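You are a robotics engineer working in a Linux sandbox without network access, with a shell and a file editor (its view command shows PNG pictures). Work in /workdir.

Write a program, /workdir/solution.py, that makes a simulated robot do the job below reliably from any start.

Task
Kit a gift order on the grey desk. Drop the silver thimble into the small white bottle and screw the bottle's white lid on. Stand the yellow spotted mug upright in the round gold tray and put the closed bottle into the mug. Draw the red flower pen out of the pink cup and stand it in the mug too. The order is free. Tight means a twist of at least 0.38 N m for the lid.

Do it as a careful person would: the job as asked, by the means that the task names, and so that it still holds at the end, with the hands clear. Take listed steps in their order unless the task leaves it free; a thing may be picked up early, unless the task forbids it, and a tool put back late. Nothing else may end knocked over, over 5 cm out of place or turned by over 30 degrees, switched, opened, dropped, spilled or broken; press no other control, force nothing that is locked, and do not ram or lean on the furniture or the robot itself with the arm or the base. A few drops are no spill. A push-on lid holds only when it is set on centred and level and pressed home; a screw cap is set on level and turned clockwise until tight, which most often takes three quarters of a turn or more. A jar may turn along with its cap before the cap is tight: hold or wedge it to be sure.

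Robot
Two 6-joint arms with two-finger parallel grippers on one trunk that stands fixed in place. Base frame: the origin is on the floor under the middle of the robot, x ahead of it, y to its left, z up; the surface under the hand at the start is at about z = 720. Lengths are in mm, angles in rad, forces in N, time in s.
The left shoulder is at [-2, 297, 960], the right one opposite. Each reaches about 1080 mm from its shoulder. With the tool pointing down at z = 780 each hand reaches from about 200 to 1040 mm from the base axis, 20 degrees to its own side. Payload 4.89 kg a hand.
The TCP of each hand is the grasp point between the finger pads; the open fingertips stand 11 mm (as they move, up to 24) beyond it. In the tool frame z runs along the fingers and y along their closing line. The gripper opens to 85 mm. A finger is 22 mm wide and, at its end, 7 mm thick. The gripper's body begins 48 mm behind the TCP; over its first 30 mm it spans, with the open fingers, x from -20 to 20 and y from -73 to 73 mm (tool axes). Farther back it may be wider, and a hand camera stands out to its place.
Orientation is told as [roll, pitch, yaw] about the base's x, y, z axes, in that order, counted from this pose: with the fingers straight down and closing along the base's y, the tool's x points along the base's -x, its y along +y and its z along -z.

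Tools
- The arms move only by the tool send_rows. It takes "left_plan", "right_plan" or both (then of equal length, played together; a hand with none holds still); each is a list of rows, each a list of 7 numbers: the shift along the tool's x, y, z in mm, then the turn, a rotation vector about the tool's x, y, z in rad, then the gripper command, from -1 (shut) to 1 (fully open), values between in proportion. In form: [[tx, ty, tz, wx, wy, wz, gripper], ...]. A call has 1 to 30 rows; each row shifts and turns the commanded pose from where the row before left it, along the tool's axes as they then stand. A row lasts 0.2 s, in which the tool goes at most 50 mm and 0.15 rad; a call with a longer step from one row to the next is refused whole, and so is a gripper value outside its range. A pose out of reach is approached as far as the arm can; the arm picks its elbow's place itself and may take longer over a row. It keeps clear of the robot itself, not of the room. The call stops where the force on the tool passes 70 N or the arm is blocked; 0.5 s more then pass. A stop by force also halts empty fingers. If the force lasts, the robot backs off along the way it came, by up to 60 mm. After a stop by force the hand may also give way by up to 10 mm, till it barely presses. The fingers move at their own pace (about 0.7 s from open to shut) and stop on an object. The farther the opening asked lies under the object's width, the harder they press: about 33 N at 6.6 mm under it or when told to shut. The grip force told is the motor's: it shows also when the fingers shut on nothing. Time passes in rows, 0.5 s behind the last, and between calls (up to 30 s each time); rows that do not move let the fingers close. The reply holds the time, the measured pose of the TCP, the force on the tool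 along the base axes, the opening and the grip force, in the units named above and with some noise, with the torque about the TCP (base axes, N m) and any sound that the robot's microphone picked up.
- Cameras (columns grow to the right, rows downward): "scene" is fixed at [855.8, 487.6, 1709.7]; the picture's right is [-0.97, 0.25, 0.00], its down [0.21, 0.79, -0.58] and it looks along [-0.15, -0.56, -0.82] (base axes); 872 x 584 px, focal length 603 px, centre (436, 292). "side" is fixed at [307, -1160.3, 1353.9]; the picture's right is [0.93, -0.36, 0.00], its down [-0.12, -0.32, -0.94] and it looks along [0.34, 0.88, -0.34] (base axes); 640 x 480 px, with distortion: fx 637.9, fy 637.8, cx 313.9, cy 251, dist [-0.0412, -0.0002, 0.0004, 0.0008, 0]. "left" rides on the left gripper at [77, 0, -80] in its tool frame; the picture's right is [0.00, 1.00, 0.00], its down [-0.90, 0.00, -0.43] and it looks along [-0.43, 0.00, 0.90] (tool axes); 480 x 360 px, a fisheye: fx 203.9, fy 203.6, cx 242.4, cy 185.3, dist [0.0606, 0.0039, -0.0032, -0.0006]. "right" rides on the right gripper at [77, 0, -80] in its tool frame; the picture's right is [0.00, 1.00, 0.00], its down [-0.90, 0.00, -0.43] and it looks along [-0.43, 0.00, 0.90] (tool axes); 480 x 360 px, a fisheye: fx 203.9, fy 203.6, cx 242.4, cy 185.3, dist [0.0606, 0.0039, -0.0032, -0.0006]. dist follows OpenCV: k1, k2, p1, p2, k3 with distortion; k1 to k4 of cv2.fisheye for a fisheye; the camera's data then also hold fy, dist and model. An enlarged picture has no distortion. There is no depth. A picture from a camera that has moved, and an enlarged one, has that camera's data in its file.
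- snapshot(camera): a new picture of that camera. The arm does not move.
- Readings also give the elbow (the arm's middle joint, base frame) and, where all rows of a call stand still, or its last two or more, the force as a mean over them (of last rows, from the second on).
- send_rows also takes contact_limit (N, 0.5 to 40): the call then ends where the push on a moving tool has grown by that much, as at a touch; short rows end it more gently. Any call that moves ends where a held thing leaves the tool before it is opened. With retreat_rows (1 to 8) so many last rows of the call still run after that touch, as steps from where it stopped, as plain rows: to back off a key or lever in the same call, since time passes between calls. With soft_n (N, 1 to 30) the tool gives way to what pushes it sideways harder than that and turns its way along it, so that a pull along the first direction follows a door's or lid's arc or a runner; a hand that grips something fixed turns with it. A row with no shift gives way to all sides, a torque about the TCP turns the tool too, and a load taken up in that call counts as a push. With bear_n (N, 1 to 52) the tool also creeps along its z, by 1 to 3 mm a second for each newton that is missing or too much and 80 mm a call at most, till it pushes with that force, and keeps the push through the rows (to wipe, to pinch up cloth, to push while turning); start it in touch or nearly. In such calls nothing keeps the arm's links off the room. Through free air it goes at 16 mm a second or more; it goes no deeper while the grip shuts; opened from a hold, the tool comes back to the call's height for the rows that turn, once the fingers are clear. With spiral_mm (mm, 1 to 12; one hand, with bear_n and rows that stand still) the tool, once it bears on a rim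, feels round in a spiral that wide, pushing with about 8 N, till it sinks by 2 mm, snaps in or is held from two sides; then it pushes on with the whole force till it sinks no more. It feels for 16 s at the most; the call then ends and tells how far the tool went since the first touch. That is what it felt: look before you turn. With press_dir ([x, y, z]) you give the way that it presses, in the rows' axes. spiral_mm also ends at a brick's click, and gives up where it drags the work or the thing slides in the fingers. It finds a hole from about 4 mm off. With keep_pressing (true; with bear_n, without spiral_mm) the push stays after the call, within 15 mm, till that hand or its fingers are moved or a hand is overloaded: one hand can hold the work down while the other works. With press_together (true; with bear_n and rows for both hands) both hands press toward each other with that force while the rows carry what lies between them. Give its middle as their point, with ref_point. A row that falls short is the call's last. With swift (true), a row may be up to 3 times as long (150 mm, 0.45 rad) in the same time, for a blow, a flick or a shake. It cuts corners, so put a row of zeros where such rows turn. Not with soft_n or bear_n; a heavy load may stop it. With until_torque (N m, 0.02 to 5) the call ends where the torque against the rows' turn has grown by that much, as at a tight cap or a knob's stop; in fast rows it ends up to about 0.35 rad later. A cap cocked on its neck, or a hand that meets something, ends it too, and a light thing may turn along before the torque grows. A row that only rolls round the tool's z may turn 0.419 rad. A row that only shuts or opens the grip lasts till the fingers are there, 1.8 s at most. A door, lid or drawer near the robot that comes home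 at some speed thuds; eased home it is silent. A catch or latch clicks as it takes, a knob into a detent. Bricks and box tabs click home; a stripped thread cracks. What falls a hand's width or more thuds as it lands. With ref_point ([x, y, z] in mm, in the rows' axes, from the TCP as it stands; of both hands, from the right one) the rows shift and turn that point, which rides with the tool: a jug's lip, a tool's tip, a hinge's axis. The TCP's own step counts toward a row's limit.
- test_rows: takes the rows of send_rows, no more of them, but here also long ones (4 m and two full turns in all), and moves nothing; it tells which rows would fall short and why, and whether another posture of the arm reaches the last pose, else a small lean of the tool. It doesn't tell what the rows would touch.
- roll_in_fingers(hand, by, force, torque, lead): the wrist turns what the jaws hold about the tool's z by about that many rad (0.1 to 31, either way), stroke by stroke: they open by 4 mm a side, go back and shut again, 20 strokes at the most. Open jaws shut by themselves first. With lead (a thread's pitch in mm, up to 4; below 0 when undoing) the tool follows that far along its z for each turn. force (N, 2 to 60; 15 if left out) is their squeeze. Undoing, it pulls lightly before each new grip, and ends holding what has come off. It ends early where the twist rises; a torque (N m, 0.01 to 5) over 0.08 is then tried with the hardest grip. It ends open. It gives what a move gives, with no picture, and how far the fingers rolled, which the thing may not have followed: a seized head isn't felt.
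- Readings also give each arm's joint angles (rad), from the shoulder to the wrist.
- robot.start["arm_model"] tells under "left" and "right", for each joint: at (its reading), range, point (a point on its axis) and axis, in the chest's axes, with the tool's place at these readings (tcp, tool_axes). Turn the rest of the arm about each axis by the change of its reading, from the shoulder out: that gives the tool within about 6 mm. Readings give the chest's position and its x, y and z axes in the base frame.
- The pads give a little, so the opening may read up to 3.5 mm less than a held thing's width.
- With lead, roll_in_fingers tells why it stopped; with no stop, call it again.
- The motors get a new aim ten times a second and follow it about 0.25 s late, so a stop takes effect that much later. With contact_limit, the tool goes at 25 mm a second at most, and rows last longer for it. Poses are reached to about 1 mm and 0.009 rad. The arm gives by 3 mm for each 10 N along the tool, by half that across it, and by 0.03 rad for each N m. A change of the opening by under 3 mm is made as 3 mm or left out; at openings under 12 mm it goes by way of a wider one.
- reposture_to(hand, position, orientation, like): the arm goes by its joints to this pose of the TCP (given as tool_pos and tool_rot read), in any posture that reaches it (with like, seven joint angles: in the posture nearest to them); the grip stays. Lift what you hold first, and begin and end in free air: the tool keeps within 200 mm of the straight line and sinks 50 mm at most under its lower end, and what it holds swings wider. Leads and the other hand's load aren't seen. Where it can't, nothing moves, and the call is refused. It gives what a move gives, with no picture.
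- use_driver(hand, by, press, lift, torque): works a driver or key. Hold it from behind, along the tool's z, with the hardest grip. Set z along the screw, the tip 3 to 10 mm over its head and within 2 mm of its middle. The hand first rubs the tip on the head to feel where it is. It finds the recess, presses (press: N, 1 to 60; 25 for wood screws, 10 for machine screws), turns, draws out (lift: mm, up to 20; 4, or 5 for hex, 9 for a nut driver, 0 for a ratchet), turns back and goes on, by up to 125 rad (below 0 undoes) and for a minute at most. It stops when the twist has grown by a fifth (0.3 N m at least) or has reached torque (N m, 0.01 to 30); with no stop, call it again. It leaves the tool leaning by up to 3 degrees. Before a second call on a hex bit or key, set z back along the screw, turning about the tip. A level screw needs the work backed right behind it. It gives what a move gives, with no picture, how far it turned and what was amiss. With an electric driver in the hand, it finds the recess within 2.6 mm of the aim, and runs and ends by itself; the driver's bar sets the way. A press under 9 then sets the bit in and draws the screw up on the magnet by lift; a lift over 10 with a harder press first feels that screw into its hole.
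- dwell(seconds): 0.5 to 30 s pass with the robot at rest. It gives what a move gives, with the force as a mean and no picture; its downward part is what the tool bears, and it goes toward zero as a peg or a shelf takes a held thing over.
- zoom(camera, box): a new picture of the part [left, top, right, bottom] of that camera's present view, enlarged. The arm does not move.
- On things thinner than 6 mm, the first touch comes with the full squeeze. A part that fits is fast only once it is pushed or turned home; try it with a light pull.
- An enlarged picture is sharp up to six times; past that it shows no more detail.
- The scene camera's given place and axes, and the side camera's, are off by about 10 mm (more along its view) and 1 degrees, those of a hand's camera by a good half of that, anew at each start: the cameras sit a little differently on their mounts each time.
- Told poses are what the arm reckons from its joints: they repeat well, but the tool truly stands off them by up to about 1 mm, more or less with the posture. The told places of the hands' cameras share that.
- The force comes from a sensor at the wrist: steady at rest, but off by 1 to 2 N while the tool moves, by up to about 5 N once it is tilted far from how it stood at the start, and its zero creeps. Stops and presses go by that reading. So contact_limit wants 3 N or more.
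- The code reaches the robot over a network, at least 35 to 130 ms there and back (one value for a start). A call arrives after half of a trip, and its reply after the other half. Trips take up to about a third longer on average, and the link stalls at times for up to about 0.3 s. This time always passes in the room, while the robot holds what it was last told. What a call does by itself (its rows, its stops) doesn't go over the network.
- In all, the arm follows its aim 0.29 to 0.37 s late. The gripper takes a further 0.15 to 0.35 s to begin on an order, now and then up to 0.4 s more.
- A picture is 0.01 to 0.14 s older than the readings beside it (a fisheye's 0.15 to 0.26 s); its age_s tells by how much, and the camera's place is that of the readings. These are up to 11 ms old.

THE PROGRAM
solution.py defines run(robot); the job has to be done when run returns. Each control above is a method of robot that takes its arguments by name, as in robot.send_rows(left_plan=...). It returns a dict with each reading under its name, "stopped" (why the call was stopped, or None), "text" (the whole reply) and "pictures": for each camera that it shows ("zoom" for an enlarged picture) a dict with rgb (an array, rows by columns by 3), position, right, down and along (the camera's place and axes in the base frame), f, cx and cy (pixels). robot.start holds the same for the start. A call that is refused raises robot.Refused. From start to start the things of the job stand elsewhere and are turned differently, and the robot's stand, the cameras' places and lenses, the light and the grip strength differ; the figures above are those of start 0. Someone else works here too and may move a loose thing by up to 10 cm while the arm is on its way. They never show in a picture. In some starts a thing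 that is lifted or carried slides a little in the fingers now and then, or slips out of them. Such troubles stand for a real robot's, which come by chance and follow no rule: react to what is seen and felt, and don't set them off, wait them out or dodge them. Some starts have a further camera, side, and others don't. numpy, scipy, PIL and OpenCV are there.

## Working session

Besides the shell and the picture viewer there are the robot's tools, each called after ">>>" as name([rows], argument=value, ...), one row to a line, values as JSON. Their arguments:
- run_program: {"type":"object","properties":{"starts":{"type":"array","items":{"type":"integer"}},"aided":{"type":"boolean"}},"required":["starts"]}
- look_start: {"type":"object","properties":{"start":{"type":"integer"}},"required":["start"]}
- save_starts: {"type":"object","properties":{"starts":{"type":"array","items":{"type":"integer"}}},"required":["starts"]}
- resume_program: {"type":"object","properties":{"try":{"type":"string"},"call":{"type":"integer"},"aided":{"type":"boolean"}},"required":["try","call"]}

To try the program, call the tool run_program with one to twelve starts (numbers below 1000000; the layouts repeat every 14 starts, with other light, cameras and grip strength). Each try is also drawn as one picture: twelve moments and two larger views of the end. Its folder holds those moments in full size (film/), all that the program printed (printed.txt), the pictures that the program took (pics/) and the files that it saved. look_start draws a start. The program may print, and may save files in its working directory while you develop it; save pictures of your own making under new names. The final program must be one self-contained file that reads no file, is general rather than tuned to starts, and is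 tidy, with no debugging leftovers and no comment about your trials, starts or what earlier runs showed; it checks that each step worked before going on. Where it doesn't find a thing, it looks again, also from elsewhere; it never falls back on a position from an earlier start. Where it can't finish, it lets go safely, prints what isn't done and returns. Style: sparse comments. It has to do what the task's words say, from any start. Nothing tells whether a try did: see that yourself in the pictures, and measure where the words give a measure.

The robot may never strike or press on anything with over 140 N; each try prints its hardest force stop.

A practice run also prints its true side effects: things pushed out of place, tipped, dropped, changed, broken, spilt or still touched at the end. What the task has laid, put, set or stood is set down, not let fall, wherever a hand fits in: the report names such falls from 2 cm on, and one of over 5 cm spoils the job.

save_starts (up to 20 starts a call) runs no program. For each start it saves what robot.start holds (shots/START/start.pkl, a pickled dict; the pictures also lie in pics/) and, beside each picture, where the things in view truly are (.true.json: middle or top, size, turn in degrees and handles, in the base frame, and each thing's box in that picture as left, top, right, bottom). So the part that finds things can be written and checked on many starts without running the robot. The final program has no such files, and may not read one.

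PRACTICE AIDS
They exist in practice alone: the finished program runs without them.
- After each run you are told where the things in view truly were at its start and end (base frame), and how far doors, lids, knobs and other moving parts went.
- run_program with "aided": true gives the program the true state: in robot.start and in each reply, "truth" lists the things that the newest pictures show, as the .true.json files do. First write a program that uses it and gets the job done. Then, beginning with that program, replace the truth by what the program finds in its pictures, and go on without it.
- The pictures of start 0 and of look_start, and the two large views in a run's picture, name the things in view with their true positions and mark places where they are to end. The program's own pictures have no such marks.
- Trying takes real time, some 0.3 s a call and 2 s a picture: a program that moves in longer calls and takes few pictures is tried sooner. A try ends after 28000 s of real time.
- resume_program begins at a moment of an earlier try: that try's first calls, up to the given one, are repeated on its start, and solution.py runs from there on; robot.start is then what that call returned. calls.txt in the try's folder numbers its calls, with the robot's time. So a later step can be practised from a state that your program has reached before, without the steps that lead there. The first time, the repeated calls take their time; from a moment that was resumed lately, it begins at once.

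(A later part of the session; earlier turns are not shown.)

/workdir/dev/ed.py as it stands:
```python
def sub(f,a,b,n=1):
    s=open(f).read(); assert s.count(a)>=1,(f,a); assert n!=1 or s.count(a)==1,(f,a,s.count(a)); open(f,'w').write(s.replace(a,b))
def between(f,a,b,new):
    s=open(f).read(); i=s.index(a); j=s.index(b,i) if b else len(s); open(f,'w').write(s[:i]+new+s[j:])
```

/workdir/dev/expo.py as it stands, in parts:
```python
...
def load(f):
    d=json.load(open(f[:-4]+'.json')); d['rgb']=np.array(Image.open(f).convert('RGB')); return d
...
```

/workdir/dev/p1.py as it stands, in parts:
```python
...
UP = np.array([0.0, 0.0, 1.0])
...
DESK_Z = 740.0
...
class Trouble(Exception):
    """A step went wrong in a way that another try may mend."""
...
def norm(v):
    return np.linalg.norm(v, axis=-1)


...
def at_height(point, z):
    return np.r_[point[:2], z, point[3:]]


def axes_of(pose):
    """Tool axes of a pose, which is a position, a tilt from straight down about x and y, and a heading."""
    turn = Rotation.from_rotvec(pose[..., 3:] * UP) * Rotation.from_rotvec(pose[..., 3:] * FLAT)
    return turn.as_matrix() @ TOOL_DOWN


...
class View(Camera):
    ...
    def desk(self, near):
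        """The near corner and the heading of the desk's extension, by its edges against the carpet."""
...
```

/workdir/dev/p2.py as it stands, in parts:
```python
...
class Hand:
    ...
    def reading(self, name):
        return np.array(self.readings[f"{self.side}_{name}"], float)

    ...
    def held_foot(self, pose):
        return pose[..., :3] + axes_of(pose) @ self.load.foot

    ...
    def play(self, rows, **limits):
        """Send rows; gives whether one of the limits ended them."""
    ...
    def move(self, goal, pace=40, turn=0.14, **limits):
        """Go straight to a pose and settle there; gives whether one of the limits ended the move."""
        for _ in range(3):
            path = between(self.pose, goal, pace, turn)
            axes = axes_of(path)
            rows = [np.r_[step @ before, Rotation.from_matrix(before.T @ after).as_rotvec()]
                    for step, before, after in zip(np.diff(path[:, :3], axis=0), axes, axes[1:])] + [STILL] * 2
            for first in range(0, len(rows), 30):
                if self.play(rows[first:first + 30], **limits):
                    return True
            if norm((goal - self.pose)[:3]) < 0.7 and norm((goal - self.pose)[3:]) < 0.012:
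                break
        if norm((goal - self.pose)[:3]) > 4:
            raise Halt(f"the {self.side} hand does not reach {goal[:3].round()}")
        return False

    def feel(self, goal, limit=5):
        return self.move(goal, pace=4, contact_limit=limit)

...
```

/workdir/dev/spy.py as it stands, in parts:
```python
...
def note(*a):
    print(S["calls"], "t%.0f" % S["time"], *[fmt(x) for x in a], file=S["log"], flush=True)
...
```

View /workdir/runs/046_start1072/film.png

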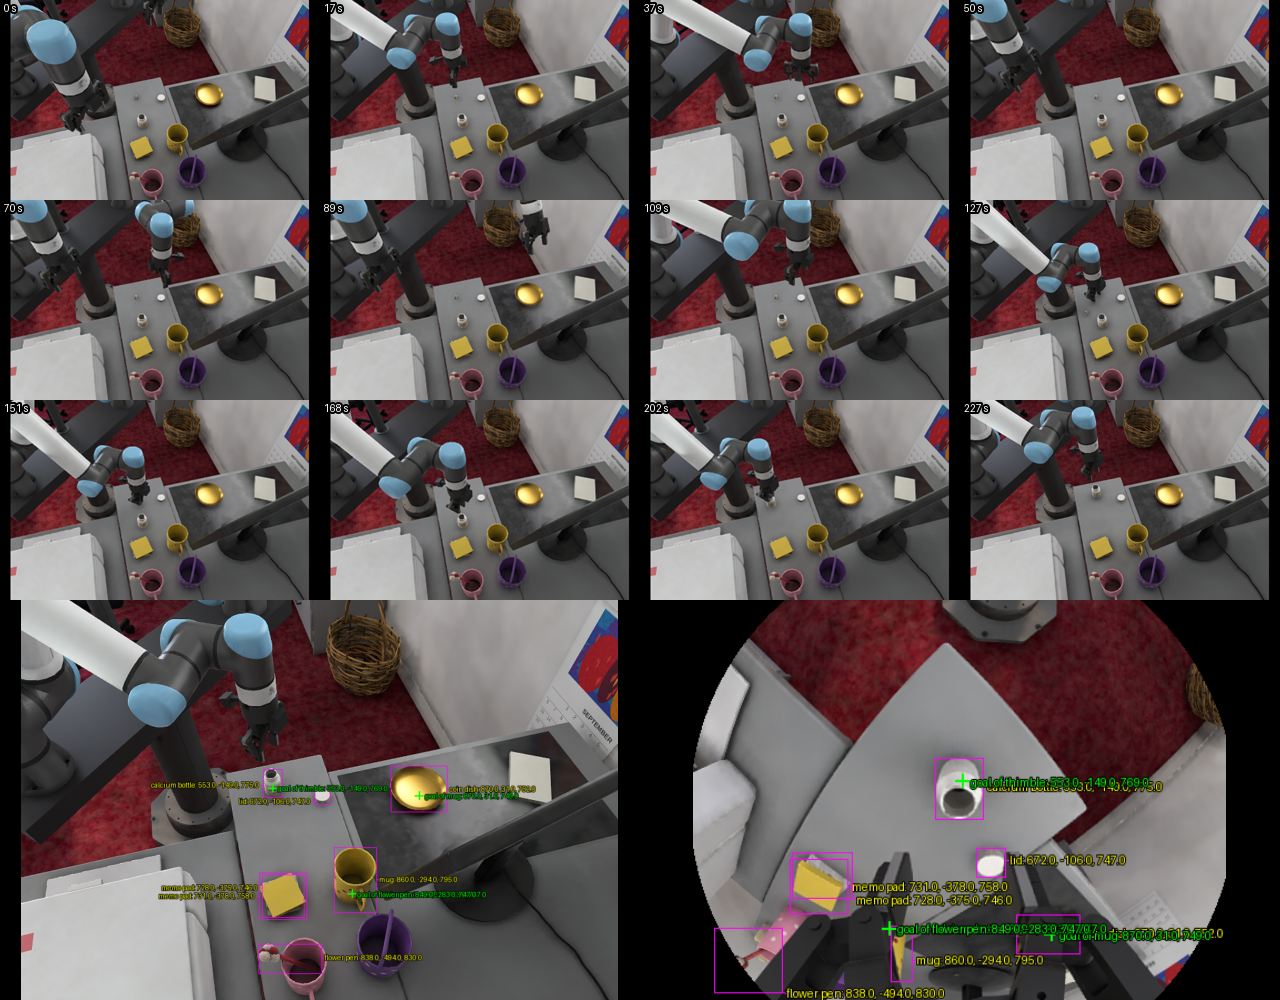

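```bash
cd /workdir/dev; sed -n 284,450p p3.py
```

```text
                crowding = np.maximum(0, 14 - hand.gaps(poses, hand.width, points))
                ways.append(((crowding ** 2).sum() + lift + abs(detour) / 4, corners if detour else corners[::2]))
            if min(cost for cost, _ in ways) < lift + 25:
                break
        for pose in (*min(ways, key=lambda way: way[0])[1], goal):
            if abs(pose - hand.pose) @ [1, 1, 1, 100, 100, 100] > 2 or pose is goal:
                hand.move(pose, pace)

    def park(self, hand):
        self.travel(hand, PARK[hand.side])

    def roomiest(self, hand, poses, opening, skip):
        """Of these poses, in order of preference, the first with room around the hand."""
        gaps = hand.gaps(np.array(poses), opening, self.obstacles(skip))
        note("room", gaps)  # DEV
        if gaps.max() < 0:
            raise Crowded(hand.side, skip[0])
        return poses[np.argmax(np.minimum(gaps, 14) - 0.3 * np.arange(len(poses)))]

    def free_spot(self, spot, room, skip):
        """The place on the extension nearest to a preferred one that has room around it."""
        spots = np.array([self.on_desk(u, v) for u in range(60, 300, 5) for v in range(55, 206, 5)])
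        gaps = norm((spots[:, None] - self.obstacles(skip))[..., :2]).min(1)
        return spots[np.argmin(norm(spots - self.on_desk(*spot)) + 10 * np.maximum(0, room - gaps))]

    def rim_grasps(self, hand):
        """Ways to pinch the mug's wall: upright from the near side, or with the left hand leaning for reach."""
        foot, grasps = self.feet["mug"], []
        for turn in (0, 0.25, -0.25, 0.5, -0.5):
            if hand is self.right:
                grasps.append((np.pi / 2 + turn, 0, 1))
            else:
                grasps += [(heading_of(self.feet["tray"] - hand.base) + turn, 0.5, way) for way in (1, -1)]
        poses = []
        for heading, lean, way in grasps:
            outward = way * level(heading + np.pi / 2)
            taper = Rotation.from_rotvec(0.043 * np.cross(UP, outward)).as_matrix()
            place = foot + 38.5 * outward - 12 * lean * level(heading) + (GRASPS["mug"].height + 4 * lean) * UP
            poses.append(pose_of(place, taper @ axes_of(pose_at(place, heading, lean))))
        return poses

    def pick(self, hand, name, heading=0.0):
        """Take a standing thing from above, looking again just before."""
        if hand.load and hand.load.name == name:
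            return
        self.put_aside(hand)
        grasp = GRASPS[name]
        hand.grip(grasp.opening)

        def plan():
            if name == "lid" and self.left.load and self.lid_clearance() < -10:
                raise Crowded(hand.side, name)
            place = self.feet[name] + grasp.height * UP
            turns = (0, 0.4, -0.4, 0.8, -0.8, 1.2, -1.2, 1.55, 0.2, -0.2, 0.6, -0.6, 1.0, -1.0, 1.4, -1.4)
            poses = self.rim_grasps(hand) if name == "mug" else [pose_at(place, heading + turn) for turn in turns]
            return self.roomiest(hand, poses, grasp.opening, (name,))

        for _ in range(5):
            pose = plan()
            self.travel(hand, at_height(pose, self.feet[name][2] + SHAPES[name].height + 65))
            if self.confirm(hand, name) and norm((plan() - pose)[3:]) < 0.1:
                break
        else:
            raise Trouble(f"the {name} does not stay put")
        pose = plan()
        hand.move(at_height(pose, self.feet[name][2] + SHAPES[name].height + 36))
        if hand.feel(pose, 6):
            raise Trouble(f"the {hand.side} hand met something on its way down to the {name}")
        hand.take(name, self.feet[name], grasp.width)

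    def set_down(self, hand, z):
        """Lower the held thing until it stands at about that height, and note where that is."""
        name, foot = hand.load.name, hand.held_foot(hand.pose)
        touched = hand.feel(hand.bringing(at_height(foot, z - 18), hand.pose), 4)
        foot = hand.held_foot(hand.pose)
        note("down", name, touched, foot - z * UP)  # DEV
        if not touched or foot[2] > z + 20:
            raise Trouble(f"the {name} did not come to stand where it should")
        self.feet[name] = at_height(foot, z)

    def shift(self, hand, name, place):
        """Carry a thing low over the desk to another place, set it down and let go."""
        self.pick(hand, name)
        self.travel(hand, hand.bringing(place + 18 * UP, hand.pose), pace=20)
        self.set_down(hand, place[2])
        hand.grip(GRASPS[name].opening)
        hand.move(at_height(hand.pose, place[2] + SHAPES[name].height + 65), pace=15)
        if not self.confirm(hand, name, 15):
            raise Trouble(f"the {name} is not where it was set down")

    def draw_in(self, hand):
        """Carry a thing that was taken near an edge of the desk inward before it is lifted."""
        foot = hand.held_foot(hand.pose)
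        u, v = self.desk_place(foot)
        if min(u, v) < 90 and foot[2] < DESK_Z + 25:
            spot = self.free_spot((max(u, 110), max(v, 110)), 85, (hand.load.name,))
            self.travel(hand, hand.bringing(spot + 18 * UP, hand.pose), pace=20)

    def put_aside(self, hand):
        if hand.load:
            self.shift(hand, hand.load.name, self.free_spot(TIPPING_SPOT, 90, (hand.load.name,)))

    def bring_over(self, hand, target, pose, clearance, offset=0):
        """Bring the held thing over a target, look at that again, and go down to just above it."""
        def over(height):
            return hand.bringing(self.feet[target] + offset + (SHAPES[target].height + height) * UP, pose)

        for _ in range(4):
            self.travel(hand, over(clearance), pace=25)
            if self.confirm(hand, target):
                self.gauge(hand, 2.5)
                hand.move(over(12), pace=20)
                if self.gauge(hand):
                    hand.move(over(12))
                return
        raise Trouble(f"the {target} does not stay put")

    def check_target(self, hand, target):
        """A last look before letting go."""
        if self.sight(hand, target, self.feet[target], 6, 0.35) is None:
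            raise Trouble(f"the {target} is no longer under the {hand.load.name}")

    # ------------------------------------------------------------ the steps

    def survey(self):
        for hand in (self.right, self.left):
            if not hand.calibrated:
                self.park(self.left if hand is self.right else self.right)
                self.calibrate(hand)
        self.search(self.left, "tray")
        self.park(self.left)
        view = self.find_desk()
        self.search(self.right, "thimble", "bottle", "mug", "cup")
        self.find_pad(view)
        self.mug_home = self.feet["mug"]

    def drop_thimble(self):
        hand = self.right
        if "thimble" not in self.feet:
            return
        self.pick(hand, "thimble")
        self.draw_in(hand)
        self.bring_over(hand, "bottle", hand.pose, 62)
        mouth, over = self.feet["bottle"] + SHAPES["bottle"].height * UP, hand.pose
        # The thimble may have slid along the fingers' faces, so feel for the mouth that way.
        for offset in (0, -5, 5, -10, 10):
            pose = shifted(over, offset * level(over[5]))
            hand.move(pose)
            hand.feel(at_height(pose, mouth[2] + 25.5), 3.5)
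            if hand.pose[2] < mouth[2] + 27:
                break
            note("SLID? thimble on rim", hand.pose[2] - mouth[2])  # DEV
            hand.move(pose)
        else:
            raise Trouble("the thimble does not go into the bottle's mouth")
        self.check_target(hand, "bottle")
        hand.grip(30)
        hand.rise(60)
        if not self.thimble_is_in():
            raise Lost("the thimble is not in the bottle", "thimble", mouth)
        del self.feet["thimble"]

    def lid_clearance(self):
        """How far the lid is from where the left hand, holding the bottle, would hinder the right one."""
        u, v = self.desk_place(self.feet["lid"])
        on_neck = self.feet["lid"][2] > DESK_Z + SEAT / 2
        return 0 if on_neck else min(u - 100, np.hypot(u - BOTTLE_SPOT[0], v - BOTTLE_SPOT[1]) - 135)
```

```bash
cd /workdir/dev; sed -n 450,610p p3.py
```

```text
        return 0 if on_neck else min(u - 100, np.hypot(u - BOTTLE_SPOT[0], v - BOTTLE_SPOT[1]) - 135)

    def hold_bottle(self):
        left, right = self.left, self.right
        if left.load:
            return
        self.put_aside(right)
        # A mug that was moved to make room goes back, out of the left hand's way.
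        if min(norm(self.feet[name] - self.mug_home) for name in ("mug", "lid", "bottle")) > 80:
            self.shift(right, "mug", self.mug_home)
        self.confirm(right, "lid")
        if self.lid_clearance() < 0:
            self.shift(right, "lid", self.free_spot(LID_SPOT, 70, ("lid",)))
        spot = self.free_spot(BOTTLE_SPOT, 110, ("bottle",))
        if norm(self.feet["bottle"] - spot) > 20:
            self.shift(right, "bottle", spot)
        left.grip(66)
        for _ in range(4):
            foot = self.feet["bottle"]
            self.travel(right, pose_at(at_height(foot, 990), self.heading))
            poses = [pose_at(foot - 8 * level(heading) + 32 * UP, heading, np.radians(55))
                     for heading in self.heading + np.array([0, 0.25, -0.25, 0.5, -0.5])]
            pose = self.roomiest(left, poses, 66, ("bottle",))
            self.travel(left, backed(pose, 130))
            left.move(backed(pose, 65))
            if self.confirm(right, "bottle"):
                break
            left.move(backed(pose, 130))
        else:
            raise Trouble("the bottle does not stay put")
        if left.feel(shifted(pose, self.feet["bottle"] - foot), 6):
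            raise Trouble("the left hand met something on its way to the bottle")
        left.take("bottle", self.feet["bottle"], 39)
        self.travel(right, right.station(foot + 70 * UP, 200, pose[5]))
        self.confirm(right, "bottle")

    def release_bottle(self):
        self.left.grip(66)
        self.left.move(backed(self.left.pose, 130), pace=20)
        self.park(self.left)

    def seat_lid(self):
        hand = self.right
        self.drop_thimble()
        self.hold_bottle()
        self.pick(hand, "lid", self.left.pose[5])
        seat = self.feet["bottle"] + SEAT * UP
        pose = pose_at(seat, self.left.pose[5] + 0.6)
        self.travel(hand, hand.bringing(seat + 24 * UP, pose), pace=25)
        if self.gauge(hand, 3):
            hand.move(hand.bringing(seat + 24 * UP, pose))
        touched = hand.feel(hand.bringing(seat - 6 * UP, hand.pose))
        self.gauge(hand)
        note("seat", touched, hand.held_foot(hand.pose) - seat)  # DEV
        if touched and hand.held_foot(hand.pose)[2] > seat[2] + 4:
            hand.play([STILL] * 2, bear_n=8, spiral_mm=5)
            note("seat spiral", hand.held_foot(hand.pose) - seat)  # DEV
        if not touched or hand.held_foot(hand.pose)[2] > seat[2] + 4:
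            raise Trouble("the lid did not go down over the neck")
        del self.feet["lid"]

    def screw_lid(self):
        hand, best = self.right, 0
        for _ in range(14):
            stopped, rest = self.stroke(1)
            if stopped and self.turned < np.pi:
                print("The lid binds early, as if cocked: turning it back.")
                while self.turned > -0.5:
                    self.stroke(-1)
                self.turned = 0
            elif stopped:
                twist = self.snug(rest)
                if twist >= TIGHT or min(twist, best) >= TIGHT_ENOUGH:
                    break
                best = max(best, twist)
        else:
            hand.grip(58)
            raise Halt("the lid does not get tight")
        hand.grip(58)
        hand.rise(90)
        self.release_bottle()
        self.feet["closed bottle"] = self.feet.pop("bottle")

    def stroke(self, way):
        """Grip the lid anew and turn it; gives whether the twist ended that, and the twist read at rest."""
        hand = self.right
        start = pose_at(self.feet["bottle"] + 86 * UP, self.left.pose[5] + 0.6 * way)
        hand.grip(47)
        hand.move(start)
        rest = hand.twist
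        hand.take("lid", start[:3], GRASPS["lid"].width)
        limits = dict(bear_n=6, until_torque=0.4) if way > 0 else {}
        stopped = hand.play([[0, 0, 0, 0, 0, 0.06 * way]] * 20, **limits)
        note("stroke", way, stopped, hand.pose, hand.reading("ft_torque"), rest)  # DEV
        self.turned += start[5] - hand.pose[5]
        return stopped, rest

    def snug(self, rest):
        """Turn on in small steps until the lid is tight or the fingers slip; gives the most twist that it held."""
        hand, most = self.right, 0
        for _ in range(20):
            hand.play([[0, 0, 0, 0, 0, 0.012], STILL, STILL])
            most = max(most, hand.twist - rest)
            note("twist", hand.twist - rest, hand.pose[5])  # DEV
            if most >= TIGHT or (most > 0.3 and hand.twist - rest < most - 0.08):
                break
        return most

    def stage_mug(self):
        spot = self.free_spot(MUG_SPOT, 95, ("mug", "handle"))
        if norm(self.feet["mug"] - spot) > 60 or self.right.load:
            self.shift(self.right, "mug", spot)

    def stand_bottle(self):
        hand, heading = self.right, self.heading + 0.75 * np.pi
        if hand.load or norm((self.feet["closed bottle"] - self.feet["mug"])[:2]) > 25:
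            if not hand.load:
                self.stage_mug()
            self.pick(hand, "closed bottle", heading)
            pose = pose_at(hand.pose[:3], heading)
            if hand.held_foot(hand.pose)[2] < DESK_Z + 25:
                # It is lifted beside the mug, well away from the desk's edges.
                places = self.feet["mug"] + 88 * level(self.heading + np.array([-0.6, -0.9, -0.2, -1.3, -1.7]))
                poses = [hand.bringing(place + 18 * UP, pose) for place in places]
                self.travel(hand, self.roomiest(hand, poses, 38, ("closed bottle",)), pace=20)
            self.bring_over(hand, "mug", pose, 20, offset=3 * level(heading))
            if hand.feel(shifted(hand.pose, -90 * UP), 4):
                raise Trouble("the bottle met something in the mug")
            self.set_down(hand, DESK_Z + 4)
            hand.grip(hand.width + 3.5)
            hand.rise(30, contact_limit=3)
            hand.rise(60)
        self.travel(hand, hand.station(self.feet["mug"] + 110 * UP, 190, heading))
        self.confirm(hand, "mug")
        self.confirm(hand, "closed bottle")
        offset = (self.feet["mug"] - self.feet["closed bottle"]) * FLAT
        if norm(offset) > 25:
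            raise Trouble("the bottle is not in the mug")
        self.roomy_side = unit(offset - 3 * level(heading))
        del self.feet["closed bottle"]

    def pen_grasps(self):
        """Ways to pinch the shaft between the cup's rim and the flower that keep the forearm high."""
        tip, axis, poses = self.feet["cup"] + self.pen.tip, self.pen.axis, []
        pinch = tip + axis * min(140, (DESK_Z + PEN_GRASP - tip[2]) / axis[2])
        for lean, turn in product((PEN_LEAN, PEN_LEAN - 0.3), (-0.95, -1.1, -0.7, -0.4, 0, 0.4, 0.8, 1.2, 1.6, 2.0)):
            pose = pen_pinch(pinch, axis, level(self.heading + turn), lean)
            if axes_of(pose)[2, 2] < -0.42 and self.right.wrist_joints(pose)[0][2] > DESK_Z + 220:
                poses.append(pose)
        return poses

    def draw_pen(self):
        hand = self.right
        hand.grip(24)
        self.pen = None
        views = self.view_vessel("cup")
        self.find_pen(views, "cup")
        pose = self.roomiest(hand, self.pen_grasps(), 24, ("pen", "cup"))
        self.travel(hand, backed(pose, 70))
        view = hand.look(pose[:3], 60)
        if not self.confirm(hand, "cup"):
```

```bash
cd /workdir/runs/046_start1072; sed -n 128,152p calls.txt; cat printed.txt | tail -8 | cut -c1-400; ls pics | tail -8; ls film; cat ../../dev/spy.py
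```

```text
128 184.5 s send_rows
129 185.9 s send_rows
130 185.9 s zoom
131 187.4 s send_rows
132 191.2 s send_rows
133 192.5 s send_rows
134 194.6 s send_rows
135 196.7 s send_rows
136 198.0 s send_rows
137 199.4 s send_rows
138 201.9 s send_rows
139 203.3 s send_rows
140 204.7 s send_rows
141 206.1 s send_rows
142 207.4 s send_rows
143 208.5 s send_rows
144 210.9 s send_rows
145 212.3 s send_rows
146 214.1 s send_rows
147 215.4 s send_rows
148 221.6 s send_rows
149 223.0 s send_rows
150 225.6 s send_rows
151 226.5 s send_rows
Trouble: the right hand missed the thimble.
Stopped: the right hand stopped in row 3 (right hand): the force on the tool passed its limit at 70 N (the readings are from after the stop); the commanded pose is now the measured one. Not done: set the lid on the bottle; screw the lid tight; bring the mug within reach of both hands; put the bottle into the mug; stand the pen in the mug; stand the mug in the tray; check the finished order.
144_zoom.json
144_zoom.png
145_zoom.json
145_zoom.png
146_zoom.json
146_zoom.png
155_zoom.json
155_zoom.png
00_0s.png
01_17s.png
02_37s.png
03_50s.png
04_70s.png
05_89s.png
06_109s.png
07_127s.png
08_151s.png
09_168s.png
10_202s.png
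11_227s.png


import pickle, os
np.set_printoptions(precision=1, suppress=True, linewidth=250, floatmode="fixed")
S = dict(calls=0, truth={}, log=open("log.txt", "w"), pics=[], time=0)
NAMES = {"bottle": "calcium bottle", "closed bottle": "calcium bottle", "served mug": "mug", "tray": "coin dish", "cup": "pen cup", "pen": "flower pen"}
def fmt(x):
    if isinstance(x, np.ndarray) and x.ndim == 0: x = float(x)
    if isinstance(x, np.ndarray):
        return "[" + " ".join(("%.1f" if i < 3 and (len(x) == 6 or abs(x).max() > 1.01) else "%.2f") % v for i, v in enumerate(x)) + "]"
    if isinstance(x, (list, tuple)): return "(" + " ".join(fmt(v) for v in x) + ")"
    if isinstance(x, (float, np.floating)): return "%.2f" % x
    return str(x)
def note(*a):
    print(S["calls"], "t%.0f" % S["time"], *[fmt(x) for x in a], file=S["log"], flush=True)
_print = print
def print(*a, **k):
    if "file" not in k: note("!!", *a)
    _print(*a, **k)
def check(name, foot):
    t = S["truth"].get(NAMES.get(name, name))
    if t:
        c = np.array(t["centre"], float)
        if name in ("mug", "cup", "served mug"): c = c - 16 * level(np.radians(t["yaw"]))
        note("   err", name, (foot - c)[:3 if name == "pen" else 2], "tilt", t.get("tilt"), "z", t.get("foot_top_z"))
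def peek(job, hand):
    name = hand.load.name; foot = hand.held_foot(hand.pose); shape = SHAPES[name]
    view = hand.look(foot + shape.height * 0.7 * UP, shape.radius + 20)
    a = view.fit(shape, foot); b = view.fit(shape, foot, True)
    note("peek", name, (a[0] - foot) @ axes_of(hand.pose), a[1], (b[0] - foot) @ axes_of(hand.pose), b[1]); check(name, foot)
def scene(job):
    job.right.robot.snapshot(camera="scene")
    note("scene", [(n, t["centre"], t.get("tilt")) for n, t in S["truth"].items() if n in ("thimble", "calcium bottle", "lid", "mug", "flower pen")])
class spy:
    def __init__(s, r):
        S["rng"] = np.random.default_rng(int(abs(np.sum(r.start["pictures"].get("scene", {}).get("position", 1))) * 1000) + TEST.get("seed", 0))
        if TEST.get("drop"): TEST["drop"] = list(S["rng"].permutation(TEST["drop"])[:TEST.get("drops", 1)])
        s.r = r; s.start = r.start; s.Refused = r.Refused
        if RESUME:
            S["calls"], (d, H) = RESUME[1]
            s.start = {**r.start, "pictures": {"left": H[0][4], "right": H[1][4]}, "chest position": r.start.get("chest position", [0, 0, 960]),
                       "arm_model": {k: {"point": [[0, 0, 0]]} for k in ("left", "right")}}
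    def __getattr__(s, name):
        def call(**k):
            r = getattr(s.r, name)(**k); S["calls"] += 1; S["time"] = r.get("time", S["time"])
            T = r.get("truth")
            if T and r.get("pictures"):
                for t in (T["things"] if isinstance(T, dict) else T):
                    o = S["truth"].get(t["name"])
                    if o and t["name"] != "memo pad" and norm(np.array(o["centre"]) - t["centre"]) > 6: note("   moved", t["name"], o["centre"], t["centre"], t.get("tilt"))
                    S["truth"][t["name"]] = t
            for c, p in (r.get("pictures") or {}).items(): S["pics"].append((S["calls"], c, p, dict(S["truth"])))
            return r
        return call
def state(job):
    d = {k: tuple(v) if isinstance(v, Pen) else v for k, v in job.__dict__.items() if k not in ("left", "right")}
    return d, [(h.fix, h.calibrated, h.command, tuple(h.load) if h.load else None, h.lens, h.mount, h.mount_point, h.base) for h in (job.left, job.right)]
def save(job, step):
    pickle.dump((S["calls"], state(job)), open("st_%s.pkl" % step.__name__, "wb"))
def resume(job, steps):
    if not RESUME: return steps
    d, H = RESUME[1][1]
    job.__dict__.update(d)
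    job.pen = Pen(*job.pen) if job.pen and len(job.pen) == 3 else None
    for h, v in zip((job.left, job.right), H):
        h.fix, h.calibrated, h.command, load, h.lens, h.mount, h.mount_point, h.base = v
        h.load = Load(*load) if load else None
    if TEST.get("exec"):
        try: exec(TEST["exec"], {**globals(), "job": job})
        except (Trouble, Halt) as e: print("TEST FAILED", e); scene(job); finish(job); raise SystemExit
        if TEST.get("end"): return []
    return steps[[s.__name__ for s, _ in steps].index(RESUME[0]):]
def finish(job):
    pickle.dump((S["pics"], state(job)), open("pics.pkl", "wb")); note("END")
_move = Hand.move
def move(self, goal, *a, **k):
    if self.load and self.load.name in TEST.get("drop", ()) and norm((goal - self.pose)[:2]) > 60 and self.held_foot(goal)[2] > 800:
        TEST["drop"].remove(self.load.name)
        _move(self, self.pose + (goal - self.pose) * S["rng"].uniform(*TEST.get("at", (0.15, 0.9))), *a, **k)
        note("TEST DROP", self.load.name, self.held_foot(self.pose))
        load = self.load; self.load = None; self.command = (self.width + 12) / 42.5 - 1
        self.play([np.r_[(-1) ** i * 6, 0, 0, 0, (-1) ** i * 0.1, 0] for i in range(4)])
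        self.play([np.zeros(6)] * 2); self.command = -1; self.load = load; self.play([np.zeros(6)])
    return _move(self, goal, *a, **k)
Hand.move = move
```

```bash
cd /workdir/dev; python3 - <<'E'
from ed import *
sub("p2.py","""                    return True
            if norm((goal - self.pose)[:3]) < 0.7""","""                    return True
            if not limits and self.reading("contact_force")[2] > 7: note("BEARS", self.side, self.reading("contact_force"), self.pose, self.width)  # DEV
            if not limits and self.reading("contact_force")[2] > 14:
                self.ease_off()
            if norm((goal - self.pose)[:3]) < 0.7""")
sub("p2.py","""    def feel(self, goal, limit=5):""","""    def ease_off(self):
        \"\"\"Lift the hand off what it bears on. A load that was carried low has slid down onto the desk.\"\"\"
        pose, axes = self.pose, axes_of(self.pose)
        if self.load and (foot := self.held_foot(pose))[2] < DESK_Z + 35:
            self.load = self.load._replace(foot=(at_height(foot, DESK_Z) - pose[:3]) @ axes)
        self.play([np.r_[15 * UP @ axes, 0, 0, 0]] * 2)
        raise Trouble(f"the {self.side} hand came to bear on something")

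    def feel(self, goal, limit=5):""")
E
python3 build.py 046_start1072 seat_lid 2>&1 | tail -3; cat build.py; python3 dg.py 046 "" 170
```

```text
resume at call 121
import os,sys,re,pickle,zlib,base64
src=''.join(open(f'/workdir/dev/{f}').read() for f in('p1.py','p2.py','p3.py'))
A=sys.argv[1:]
if A==['final']: src=''.join(l for l in src.splitlines(True) if '# DEV' not in l)
else:
    src+=open('/workdir/dev/spy.py').read()+'\nRESUME = None\nTEST = %s\n'%os.environ.get('TEST','{}')
    if A:
        st=pickle.load(open(f'/workdir/runs/{A[0]}/st_{A[1]}.pkl','rb'))
        for h in st[1][1]: h[4]['rgb']=h[4]['rgb']*0
        print('resume at call',st[0])
        src+='import zlib, base64\nRESUME = pickle.loads(zlib.decompress(base64.b64decode(%r)))\n'%base64.b64encode(zlib.compress(pickle.dumps((A[1],st))))
compile(src,'solution.py','exec');open('/workdir/solution.py','w').write(src)
== 046_start1012
  drop_thim 92 t130 sight right thimble [693.6 -142.5 740.0] () 
  drop_thim 92 t130 LOST thimble
== 046_start1021
== 046_start1024
== 046_start1042
  seat_lid 161 t246 SLID lid [3.6 1.3 -3.0] 0.66
  seat_lid 161 t246    err lid [-4.4 1.0] tilt 0 z (802 818)
  stage_mug 202 t330 sight right mug [883.5 -248.1 740.0] () 
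  stage_mug 202 t330 LOST mug
  stand_pen 295 t481    err mug [-0.8 -2.7] tilt 0 z (740 850)
  stand_pen 304 t491    err mug [-1.2 -2.7] tilt 0 z (740 850)
  stand_pen 309 t502    err mug [-1.3 -2.8] tilt 0 z (740 850)
== 046_start1044
  drop_thim 85 t125 sight right thimble [562.8 -164.4 740.0] () 
  drop_thim 85 t125 LOST thimble
== 046_start1052
== 046_start1053
  seat_lid 178 t256 seat spiral [-1.3 -0.2 -0.0]
  stand_pen 316 t485 sight left mug [664.6 -63.8 740.0] (([-0.3 -1.2 0.0] 0.47)) 
== 046_start1060
  survey 70 t101 sight right mug [801.2 26.0 740.0] (([-1.0 -1.0 0.0] 0.36)) 
  check_ord 317 t505 sight left mug [862.4 97.4 747.0] (([-1.2 3.8 0.0] 0.58) ([-4.0 5.9 0.0] 0.57)) 
== 046_start1072
  drop_thim 86 t127 !! Trouble: the right hand missed the thimble.
  drop_thim 92 t133 sight right thimble [561.9 -164.6 740.0] () 
  drop_thim 92 t133 LOST thimble
  seat_lid 143 t208 stop right stopped in row 3 (right hand): the force on the tool passed its limit at 70 N (the reading [556.6 -208.1 818.1 0 -0 0.01] 29.10
  seat_lid 151 t226 !! Stopped: the right hand stopped in row 3 (right hand): the force on the tool passed its limit at 70 N (the readings are from after the stop); the commanded po
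== 046_start1073
  survey 77 t112 sight right thimble [827.9 -266.8 740.0] (([6.3 2.4 0.0] 0.40) ([-1.4 2.5 0.0] 0.31)) 
  seat_lid 174 t252 SLID lid [-1.8 -2.0 6.2] 0.79
  seat_lid 174 t252    err lid [2.9 -0.4] tilt 6 z (821 840)
  seat_lid 177 t256    err lid [3.0 -0.4] tilt 6 z (810 829)
  seat_lid 178 t265 seat spiral [3.4 -1.0 -1.8]
```

>>> resume_program(try="046_start1072", call=121, aided=true)

```text
start 1072: the program ran to its end; ended at 624 s after 279 calls; force stops 0; side effects: none; picture: runs/047_start1072/film.png
truly, at the start (base frame, mm): thimble middle [562.0, -165.0, 751.0], turned 91.0 degrees; calcium bottle middle [670.0, -274.0, 775.0], turned 85.0 degrees; mug middle [860.0, -294.0, 795.0], turned -45.0 degrees; coin dish middle [870.0, 31.0, 752.0], turned 138.0 degrees; flower pen middle [838.0, -494.0, 830.0], turned -22.0 degrees; scanner lid middle [541.0, -672.0, 880.0], turned to -0.0 degrees (shut 0.0, open 65.0); memo pad middle [731.0, -378.0, 758.0], turned -33.0 degrees; memo pad middle [728.0, -375.0, 746.0], turned -45.0 degrees; pen cup middle [867.0, -499.0, 795.0], turned -45.0 degrees; printer ink door middle [420.0, -604.0, 813.0], turned to -0.0 degrees (shut 0.0, open 85.0); ink cartridge middle [453.0, -636.0, 804.0], turned -135.0 degrees; lid middle [672.0, -106.0, 747.0], turned -45.0 degrees; printer middle [512.0, -696.0, 854.0], turned -135.0 degrees; small pail middle [962.0, -382.0, 817.0], turned -75.0 degrees
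truly, at the end (base frame, mm): thimble middle [872.0, 41.0, 765.0], turned -120.0 degrees; calcium bottle middle [872.0, 44.0, 785.0], turned 61.0 degrees; mug middle [879.0, 22.0, 801.0], turned -52.0 degrees; coin dish middle [870.0, 31.0, 752.0], turned 138.0 degrees; flower pen middle [886.0, 19.0, 837.0], turned 53.0 degrees; printer ink door middle [420.0, -604.0, 813.0], turned to -0.0 degrees (shut 0.0, open 85.0); scanner lid middle [541.0, -672.0, 880.0], turned to -0.0 degrees (shut 0.0, open 65.0); ink cartridge middle [453.0, -636.0, 804.0], turned -135.0 degrees; memo pad middle [731.0, -378.0, 758.0], turned -33.0 degrees; memo pad middle [728.0, -375.0, 746.0], turned -45.0 degrees; printer middle [512.0, -696.0, 854.0], turned -135.0 degrees; printer power key middle [338.0, -765.0, 872.0], slid to -0.0 (shut 0.0, open 2.0)
truly, parts that move: scanner lid turns from 0 (shut) to 65 (open) degrees: -0 at the start, -0 to -0 on the way, -0 at the end; printer ink door turns from 0 (shut) to 85 (open) degrees: -0 at the start, -0 to -0 on the way, -0 at the end; printer power key slides from 0 (shut) to 2 (open) mm: -0 at the start, -0 to -0 on the way, -0 at the end; keyboard tray slides from 0 (shut) to 250 (open) mm: 0 at the start, 0 to 0 on the way, 0 at the end; top desk drawer slides from 0 (shut) to 336 (open) mm: 0 at the start, 0 to 0 on the way, 0 at the end; monitor power key slides from 0 (shut) to 2 (open) mm: -0 at the start, -0 to -0 on the way, -0 at the end
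Trouble: the mug slipped out of the left hand.
The gift order is kitted.
```

```bash
cd /workdir/dev; head -30 ../runs/047_start1072/log.txt | cut -c1-200; python3 dg.py 047 "BEARS|slipped|moved mug|down" 200
```

```text
121 t0 STEP seat_lid
122 t0 sight right lid [671.7 -105.2 740.0] (([0.03 -0.23 0.00] 0.79) ([0.9 10.0 0.0] 0.44)) 
122 t0    err lid [-0.31 0.60] tilt 0 z (740.00 755.00)
123 t175 room [25.9 23.8 33.9 22.78 47.88 27.70 50.80 37.46 22.90 28.56 24.03 40.92 24.95 54.01 32.50 44.54]
128 t183 sight right bottle [669.6 -273.1 740.0] (([0.31 -0.38 0.00] 1.00) ([0.31 -0.34 0.00] 1.00)) 
128 t183    err bottle [-0.10 0.48] tilt 0 z (740.00 810.00)
128 t183 room [25.4 23.3 33.4 22.33 47.40 27.24 50.36 37.04 22.44 28.09 23.57 40.45 24.55 53.53 32.07 44.12]
128 t183 room [25.4 23.3 33.4 22.33 47.40 27.24 50.36 37.04 22.44 28.09 23.57 40.45 24.55 53.53 32.07 44.12]
131 t190 take bottle 40.50 28.30
135 t198 stop right stopped in row 7 (right hand): the force on the tool changed by as much as was asked; the  [557.1 -209.4 798.3 -0.00 0.00 0.00] 40.50
135 t198 down bottle True [556.7 -209.1 1.8]
139 t203    moved thimble (669.00 -278.00 755.00) (555.00 -214.00 755.00) 0
139 t203    moved calcium bottle (670.00 -274.00 775.00) (556.00 -210.00 775.00) 0
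139 t203 sight right bottle [556.7 -209.1 740.0] (([0.27 -0.08 0.00] 1.00) ([0.27 -0.12 0.00] 1.00)) 
139 t203    err bottle [0.96 0.80] tilt 0 z (740.00 810.00)
143 t210 room [83.2 91.6 70.8 92.06 56.38]
153 t224 sight right bottle [557.0 -209.2 740.0] (([-0.83 0.10 0.00] 1.00) ([-0.85 0.01 0.00] 1.00)) 
153 t224    err bottle [0.14 0.89] tilt 0 z (740.00 810.00)
157 t234 take bottle 40.50 28.30
161 t239 sight right bottle [556.1 -209.1 740.0] (([-0.08 -0.92 0.00] 1.00) ([-19.9 17.2 0.0] 0.51)) 
161 t239    err bottle [0.05 -0.03] tilt 0 z (740.00 811.00)
162 t240 room [61.9 61.7 60.0 76.50 74.20 57.25 79.95 54.42 59.43 60.46 69.26 65.26 67.22 74.83 53.91 87.62]
167 t246 sight right lid [671.7 -105.4 740.0] (([0.21 -0.53 0.00] 1.00) ([0.19 -0.57 0.00] 1.00)) 
167 t246    err lid [-0.11 0.07] tilt 0 z (740.00 755.00)
167 t246 room [61.7 61.6 59.7 76.38 74.08 57.00 79.67 54.28 59.23 60.30 69.25 64.95 66.87 74.61 53.80 87.35]
167 t246 room [61.7 61.6 59.7 76.38 74.08 57.00 79.67 54.28 59.23 60.30 69.25 64.95 66.87 74.61 53.80 87.35]
173 t257 take lid 37.20 28.40
177 t263    moved lid (672.00 -106.00 747.00) (556.00 -210.00 834.00) 0
177 t263 gauge lid (([1.0 0.4 -1.5] 0.89) ([1.0 0.4 -1.5] 0.89))
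177 t263    err lid [0.39 0.53] tilt 0 z (826.00 842.00)
== 047_start1072
  seat_lid 135 t198 down bottle True [556.7 -209.1 1.8]
  stage_mug 239 t383 down mug True [630.8 -98.8 -0.0]
  stage_mug 242 t386    moved mug (860 -294 795) (642 -110 795) 0
  stand_bot 267 t426 down closed bottle True [631.2 -94.8 3.8]
  stand_pen 318 t510 pen down [0.3 0.3 -3.0]
  serve_mug 355 t564 !! Trouble: the mug slipped out of the left hand.
  serve_mug 356 t564    moved mug (642 -109 795) (667 -88 795) 0
  serve_mug 387 t606    moved mug (667 -88 795) (879 21 834) 1
  serve_mug 391 t612 down mug True [870.0 32.8 -0.6]
  serve_mug 392 t612    moved mug (879 21 834) (878 21 802) 1
```

View /workdir/runs/047_start1072/film.png

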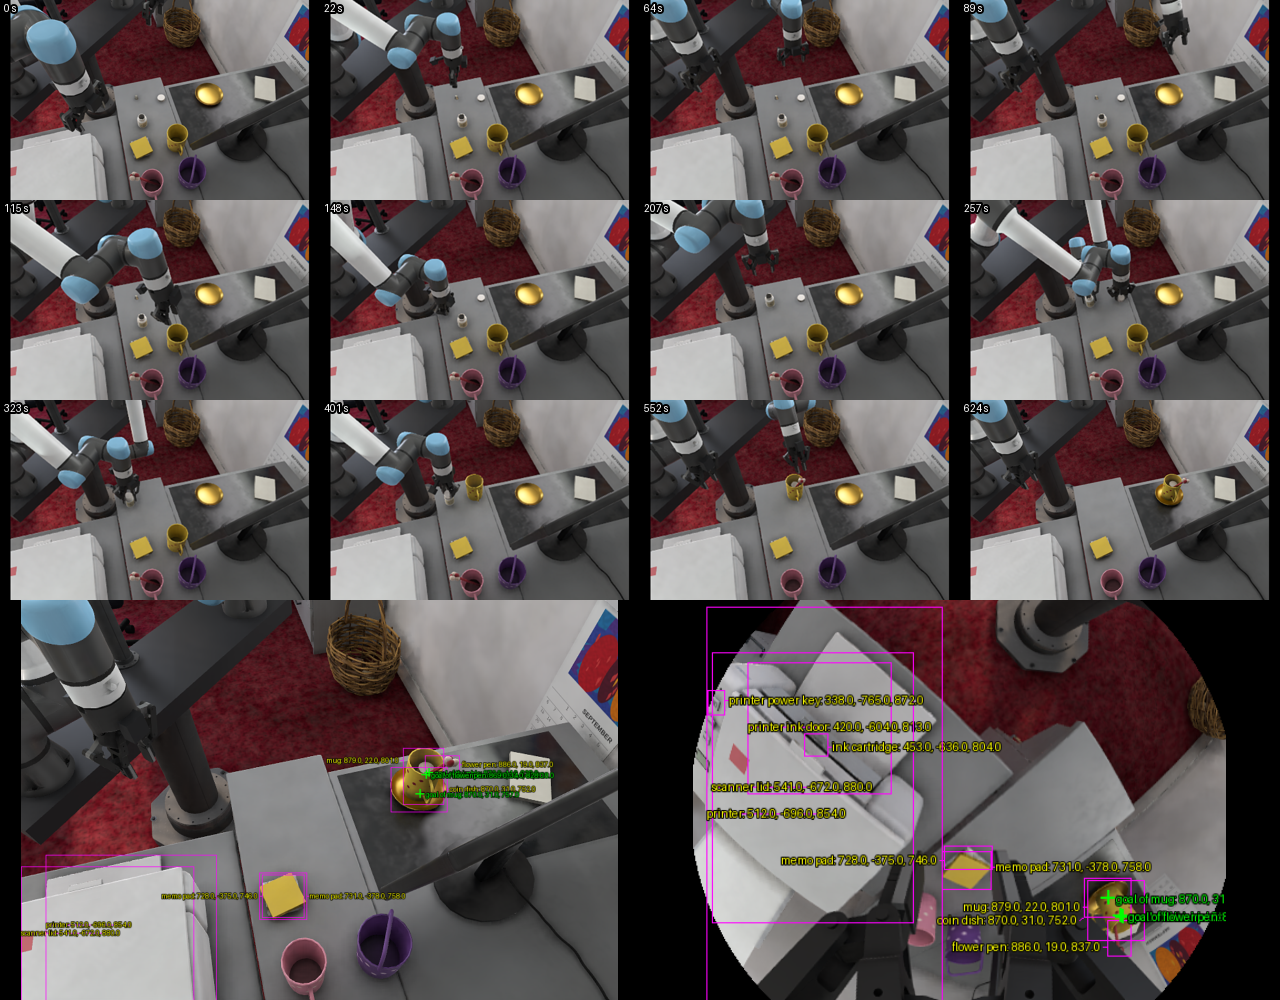

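```bash
cd /workdir/dev; TEST='{"exec":"job.right.command=-1; job.right.load=Load(\"bottle\", np.array([0,0,56.]), 40.5); note(job.right.pose, job.right.width, job.right.reading(\"contact_force\")); job.attempt(job.seat_lid); scene(job); finish(job)", "end":1}' python3 build.py 046_start1072 seat_lid
```

```text
resume at call 121
```

>>> resume_program(try="046_start1072", call=135, aided=true)

```text
start 1072: the program ran to its end; ended at 289 s after 61 calls; force stops 0; side effects: calcium bottle is still touched; calcium bottle/cap is still touched; picture: runs/048_start1072/film.png
truly, at the start (base frame, mm): thimble middle [562.0, -165.0, 751.0], turned 91.0 degrees; calcium bottle middle [670.0, -274.0, 775.0], turned 85.0 degrees; mug middle [860.0, -294.0, 795.0], turned -45.0 degrees; coin dish middle [870.0, 31.0, 752.0], turned 138.0 degrees; flower pen middle [838.0, -494.0, 830.0], turned -22.0 degrees; scanner lid middle [541.0, -672.0, 880.0], turned to -0.0 degrees (shut 0.0, open 65.0); memo pad middle [731.0, -378.0, 758.0], turned -33.0 degrees; memo pad middle [728.0, -375.0, 746.0], turned -45.0 degrees; pen cup middle [867.0, -499.0, 795.0], turned -45.0 degrees; printer ink door middle [420.0, -604.0, 813.0], turned to -0.0 degrees (shut 0.0, open 85.0); ink cartridge middle [453.0, -636.0, 804.0], turned -135.0 degrees; lid middle [672.0, -106.0, 747.0], turned -45.0 degrees; printer middle [512.0, -696.0, 854.0], turned -135.0 degrees; small pail middle [962.0, -382.0, 817.0], turned -75.0 degrees
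truly, at the end (base frame, mm): calcium bottle middle [555.0, -210.0, 775.0], turned 84.0 degrees; mug middle [860.0, -294.0, 795.0], turned -45.0 degrees; coin dish middle [870.0, 31.0, 752.0], turned 138.0 degrees; flower pen middle [838.0, -494.0, 830.0], turned -22.0 degrees; lid middle [555.0, -209.0, 810.0], turned -11.0 degrees; memo pad middle [728.0, -375.0, 746.0], turned -45.0 degrees; memo pad middle [731.0, -378.0, 758.0], turned -33.0 degrees; top desk drawer middle [704.0, -264.0, 442.0], slid to 0.0 (shut 0.0, open 336.0); pen cup middle [867.0, -499.0, 795.0], turned -45.0 degrees; printer ink door middle [420.0, -604.0, 813.0], turned to -0.0 degrees (shut 0.0, open 85.0); keyboard middle [884.0, 21.0, 644.0], turned -135.0 degrees; ink cartridge middle [453.0, -636.0, 804.0], turned -135.0 degrees; small pail middle [962.0, -382.0, 817.0], turned -75.0 degrees
truly, parts that move: scanner lid turns from 0 (shut) to 65 (open) degrees: -0 at the start, -0 to -0 on the way, -0 at the end; printer ink door turns from 0 (shut) to 85 (open) degrees: -0 at the start, -0 to -0 on the way, -0 at the end; monitor power key slides from 0 (shut) to 2 (open) mm: -0 at the start, -0 to -0 on the way, -0 at the end; top desk drawer slides from 0 (shut) to 336 (open) mm: 0 at the start, 0 to 0 on the way, 0 at the end; keyboard tray slides from 0 (shut) to 250 (open) mm: 0 at the start, 0 to 0 on the way, 0 at the end
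The gift order is kitted.
```

```bash
cd /workdir/dev; grep -v " room " ../runs/048_start1072/log.txt | head -50 | cut -c1-200
```

```text
121 t0 [669.6 -273.1 813.9 -0.00 -0.00 0.00] 40.50 [-0.20 -0.90 -0.40]
121 t0 STEP seat_lid
125 t204 stop right stopped in row 7 (right hand): the force on the tool changed by as much as was asked; the  [552.8 -149.2 796.1 -0.00 -0.00 0.00] 40.50
125 t204 down bottle True [553.0 -149.4 0.1]
128 t207 sight right bottle [553.0 -149.4 740.0] (([-0.36 -0.01 0.00] 1.00) ([-0.35 0.03 0.00] 1.00)) 
128 t207    err bottle [0.61 -0.38] tilt 0 z (740.00 810.00)
129 t207 sight right lid [671.7 -105.2 740.0] (([-0.22 -0.58 0.00] 1.00) ([-0.24 -0.62 0.00] 1.00)) 
129 t207    err lid [-0.56 0.24] tilt 0 z (740.00 755.00)
134 t213 sight right bottle [552.6 -149.4 740.0] (([0.29 0.29 0.00] 1.00) ([0.28 0.24 0.00] 1.00)) 
134 t213    err bottle [0.90 -0.09] tilt 0 z (740.00 810.00)
138 t222 take bottle 40.50 28.20
143 t230 stop right stopped in row 7 (right hand): the force on the tool changed by as much as was asked; the  [556.8 -208.8 795.7 0.00 0.00 -0.00] 40.50
143 t230 down bottle True [556.6 -209.1 -0.1]
146 t234    moved thimble (551.00 -153.00 755.00) (555.00 -213.00 755.00) 0
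146 t234    moved calcium bottle (552.00 -149.00 775.00) (556.00 -209.00 775.00) 0
146 t234 sight right bottle [556.6 -209.1 740.0] (([-0.04 0.59 0.00] 1.00) ([-0.05 0.54 0.00] 1.00)) 
146 t234    err bottle [0.56 0.50] tilt 0 z (740.00 810.00)
154 t247 sight right bottle [556.6 -208.5 740.0] (([-0.50 -0.09 0.00] 1.00) ([-0.48 -0.14 0.00] 1.00)) 
154 t247    err bottle [0.06 0.41] tilt 0 z (740.00 810.00)
158 t257 take bottle 40.50 28.10
162 t261 sight right bottle [556.1 -208.6 740.0] (([-0.55 -0.85 0.00] 1.00) ([-18.5 18.3 0.0] 0.56)) 
162 t261    err bottle [0.51 0.56] tilt 0 z (740.00 811.00)
169 t270 sight right lid [671.4 -105.8 740.0] (([0.61 -0.32 0.00] 1.00) ([11.5 6.8 0.0] 0.32)) 
169 t270    err lid [0.05 -0.08] tilt 0 z (740.00 755.00)
174 t279 take lid 37.20 28.90
179 t286    moved lid (672.00 -106.00 747.00) (555.00 -210.00 834.00) 0
179 t286 gauge lid (([1.6 0.3 -1.2] 0.85) ([1.7 0.4 -1.3] 0.85))
179 t286    err lid [0.60 0.67] tilt 0 z (826.00 841.00)
180 t289 stop right stopped in row 9 (right hand): the force on the tool changed by as much as was asked; the  [556.0 -209.1 829.1 -0.00 -0.01 -0.19] 37.20
181 t289    moved lid (555.00 -210.00 834.00) (555.00 -209.00 810.00) 1
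181 t289 gauge lid (([1.3 0.6 -1.6] 0.81) ([-8.7 -0.9 6.8] 0.67))
181 t289    err lid [1.0 -0.1] tilt 1 z (802.00 818.00)
181 t289 seat True [0.50 0.38 0.40]
182 t289 scene ((thimble (554.00 -214.00 755.00) 0) (calcium bottle (555.00 -210.00 775.00) 0) (mug (860.00 -294.00 795.00) 0) (flower pen (838.00 -494.00 830.00) 29) (lid (555.00 -209.00 810.00) 1))
182 t289 END
182 t289 !! The gift order is kitted.
182 t289 END
```

>>> resume_program(try="046_start1072", call=138, aided=true)

```text
start 1072: the program ran to its end; ended at 291 s after 59 calls; force stops 0; side effects: calcium bottle is still touched; calcium bottle/cap is still touched; picture: runs/049_start1072/film.png
truly, at the start (base frame, mm): thimble middle [562.0, -165.0, 751.0], turned 91.0 degrees; calcium bottle middle [670.0, -274.0, 775.0], turned 85.0 degrees; mug middle [860.0, -294.0, 795.0], turned -45.0 degrees; coin dish middle [870.0, 31.0, 752.0], turned 138.0 degrees; flower pen middle [838.0, -494.0, 830.0], turned -22.0 degrees; scanner lid middle [541.0, -672.0, 880.0], turned to -0.0 degrees (shut 0.0, open 65.0); memo pad middle [731.0, -378.0, 758.0], turned -33.0 degrees; memo pad middle [728.0, -375.0, 746.0], turned -45.0 degrees; pen cup middle [867.0, -499.0, 795.0], turned -45.0 degrees; printer ink door middle [420.0, -604.0, 813.0], turned to -0.0 degrees (shut 0.0, open 85.0); ink cartridge middle [453.0, -636.0, 804.0], turned -135.0 degrees; lid middle [672.0, -106.0, 747.0], turned -45.0 degrees; printer middle [512.0, -696.0, 854.0], turned -135.0 degrees; small pail middle [962.0, -382.0, 817.0], turned -75.0 degrees
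truly, at the end (base frame, mm): calcium bottle middle [556.0, -210.0, 775.0], turned 79.0 degrees; mug middle [860.0, -294.0, 795.0], turned -45.0 degrees; coin dish middle [870.0, 31.0, 752.0], turned 138.0 degrees; flower pen middle [838.0, -494.0, 830.0], turned -22.0 degrees; lid middle [556.0, -210.0, 810.0], turned -10.0 degrees; memo pad middle [728.0, -375.0, 746.0], turned -45.0 degrees; memo pad middle [731.0, -378.0, 758.0], turned -33.0 degrees; top desk drawer middle [704.0, -264.0, 442.0], slid to 0.0 (shut 0.0, open 336.0); pen cup middle [867.0, -499.0, 795.0], turned -45.0 degrees; printer ink door middle [420.0, -604.0, 813.0], turned to -0.0 degrees (shut 0.0, open 85.0); keyboard middle [884.0, 21.0, 644.0], turned -135.0 degrees; ink cartridge middle [453.0, -636.0, 804.0], turned -135.0 degrees; small pail middle [962.0, -382.0, 817.0], turned -75.0 degrees
truly, parts that move: scanner lid turns from 0 (shut) to 65 (open) degrees: -0 at the start, -0 to -0 on the way, -0 at the end; printer ink door turns from 0 (shut) to 85 (open) degrees: -0 at the start, -0 to -0 on the way, -0 at the end; top desk drawer slides from 0 (shut) to 336 (open) mm: 0 at the start, 0 to 0 on the way, 0 at the end; keyboard tray slides from 0 (shut) to 250 (open) mm: 0 at the start, 0 to 0 on the way, 0 at the end
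The gift order is kitted.
```

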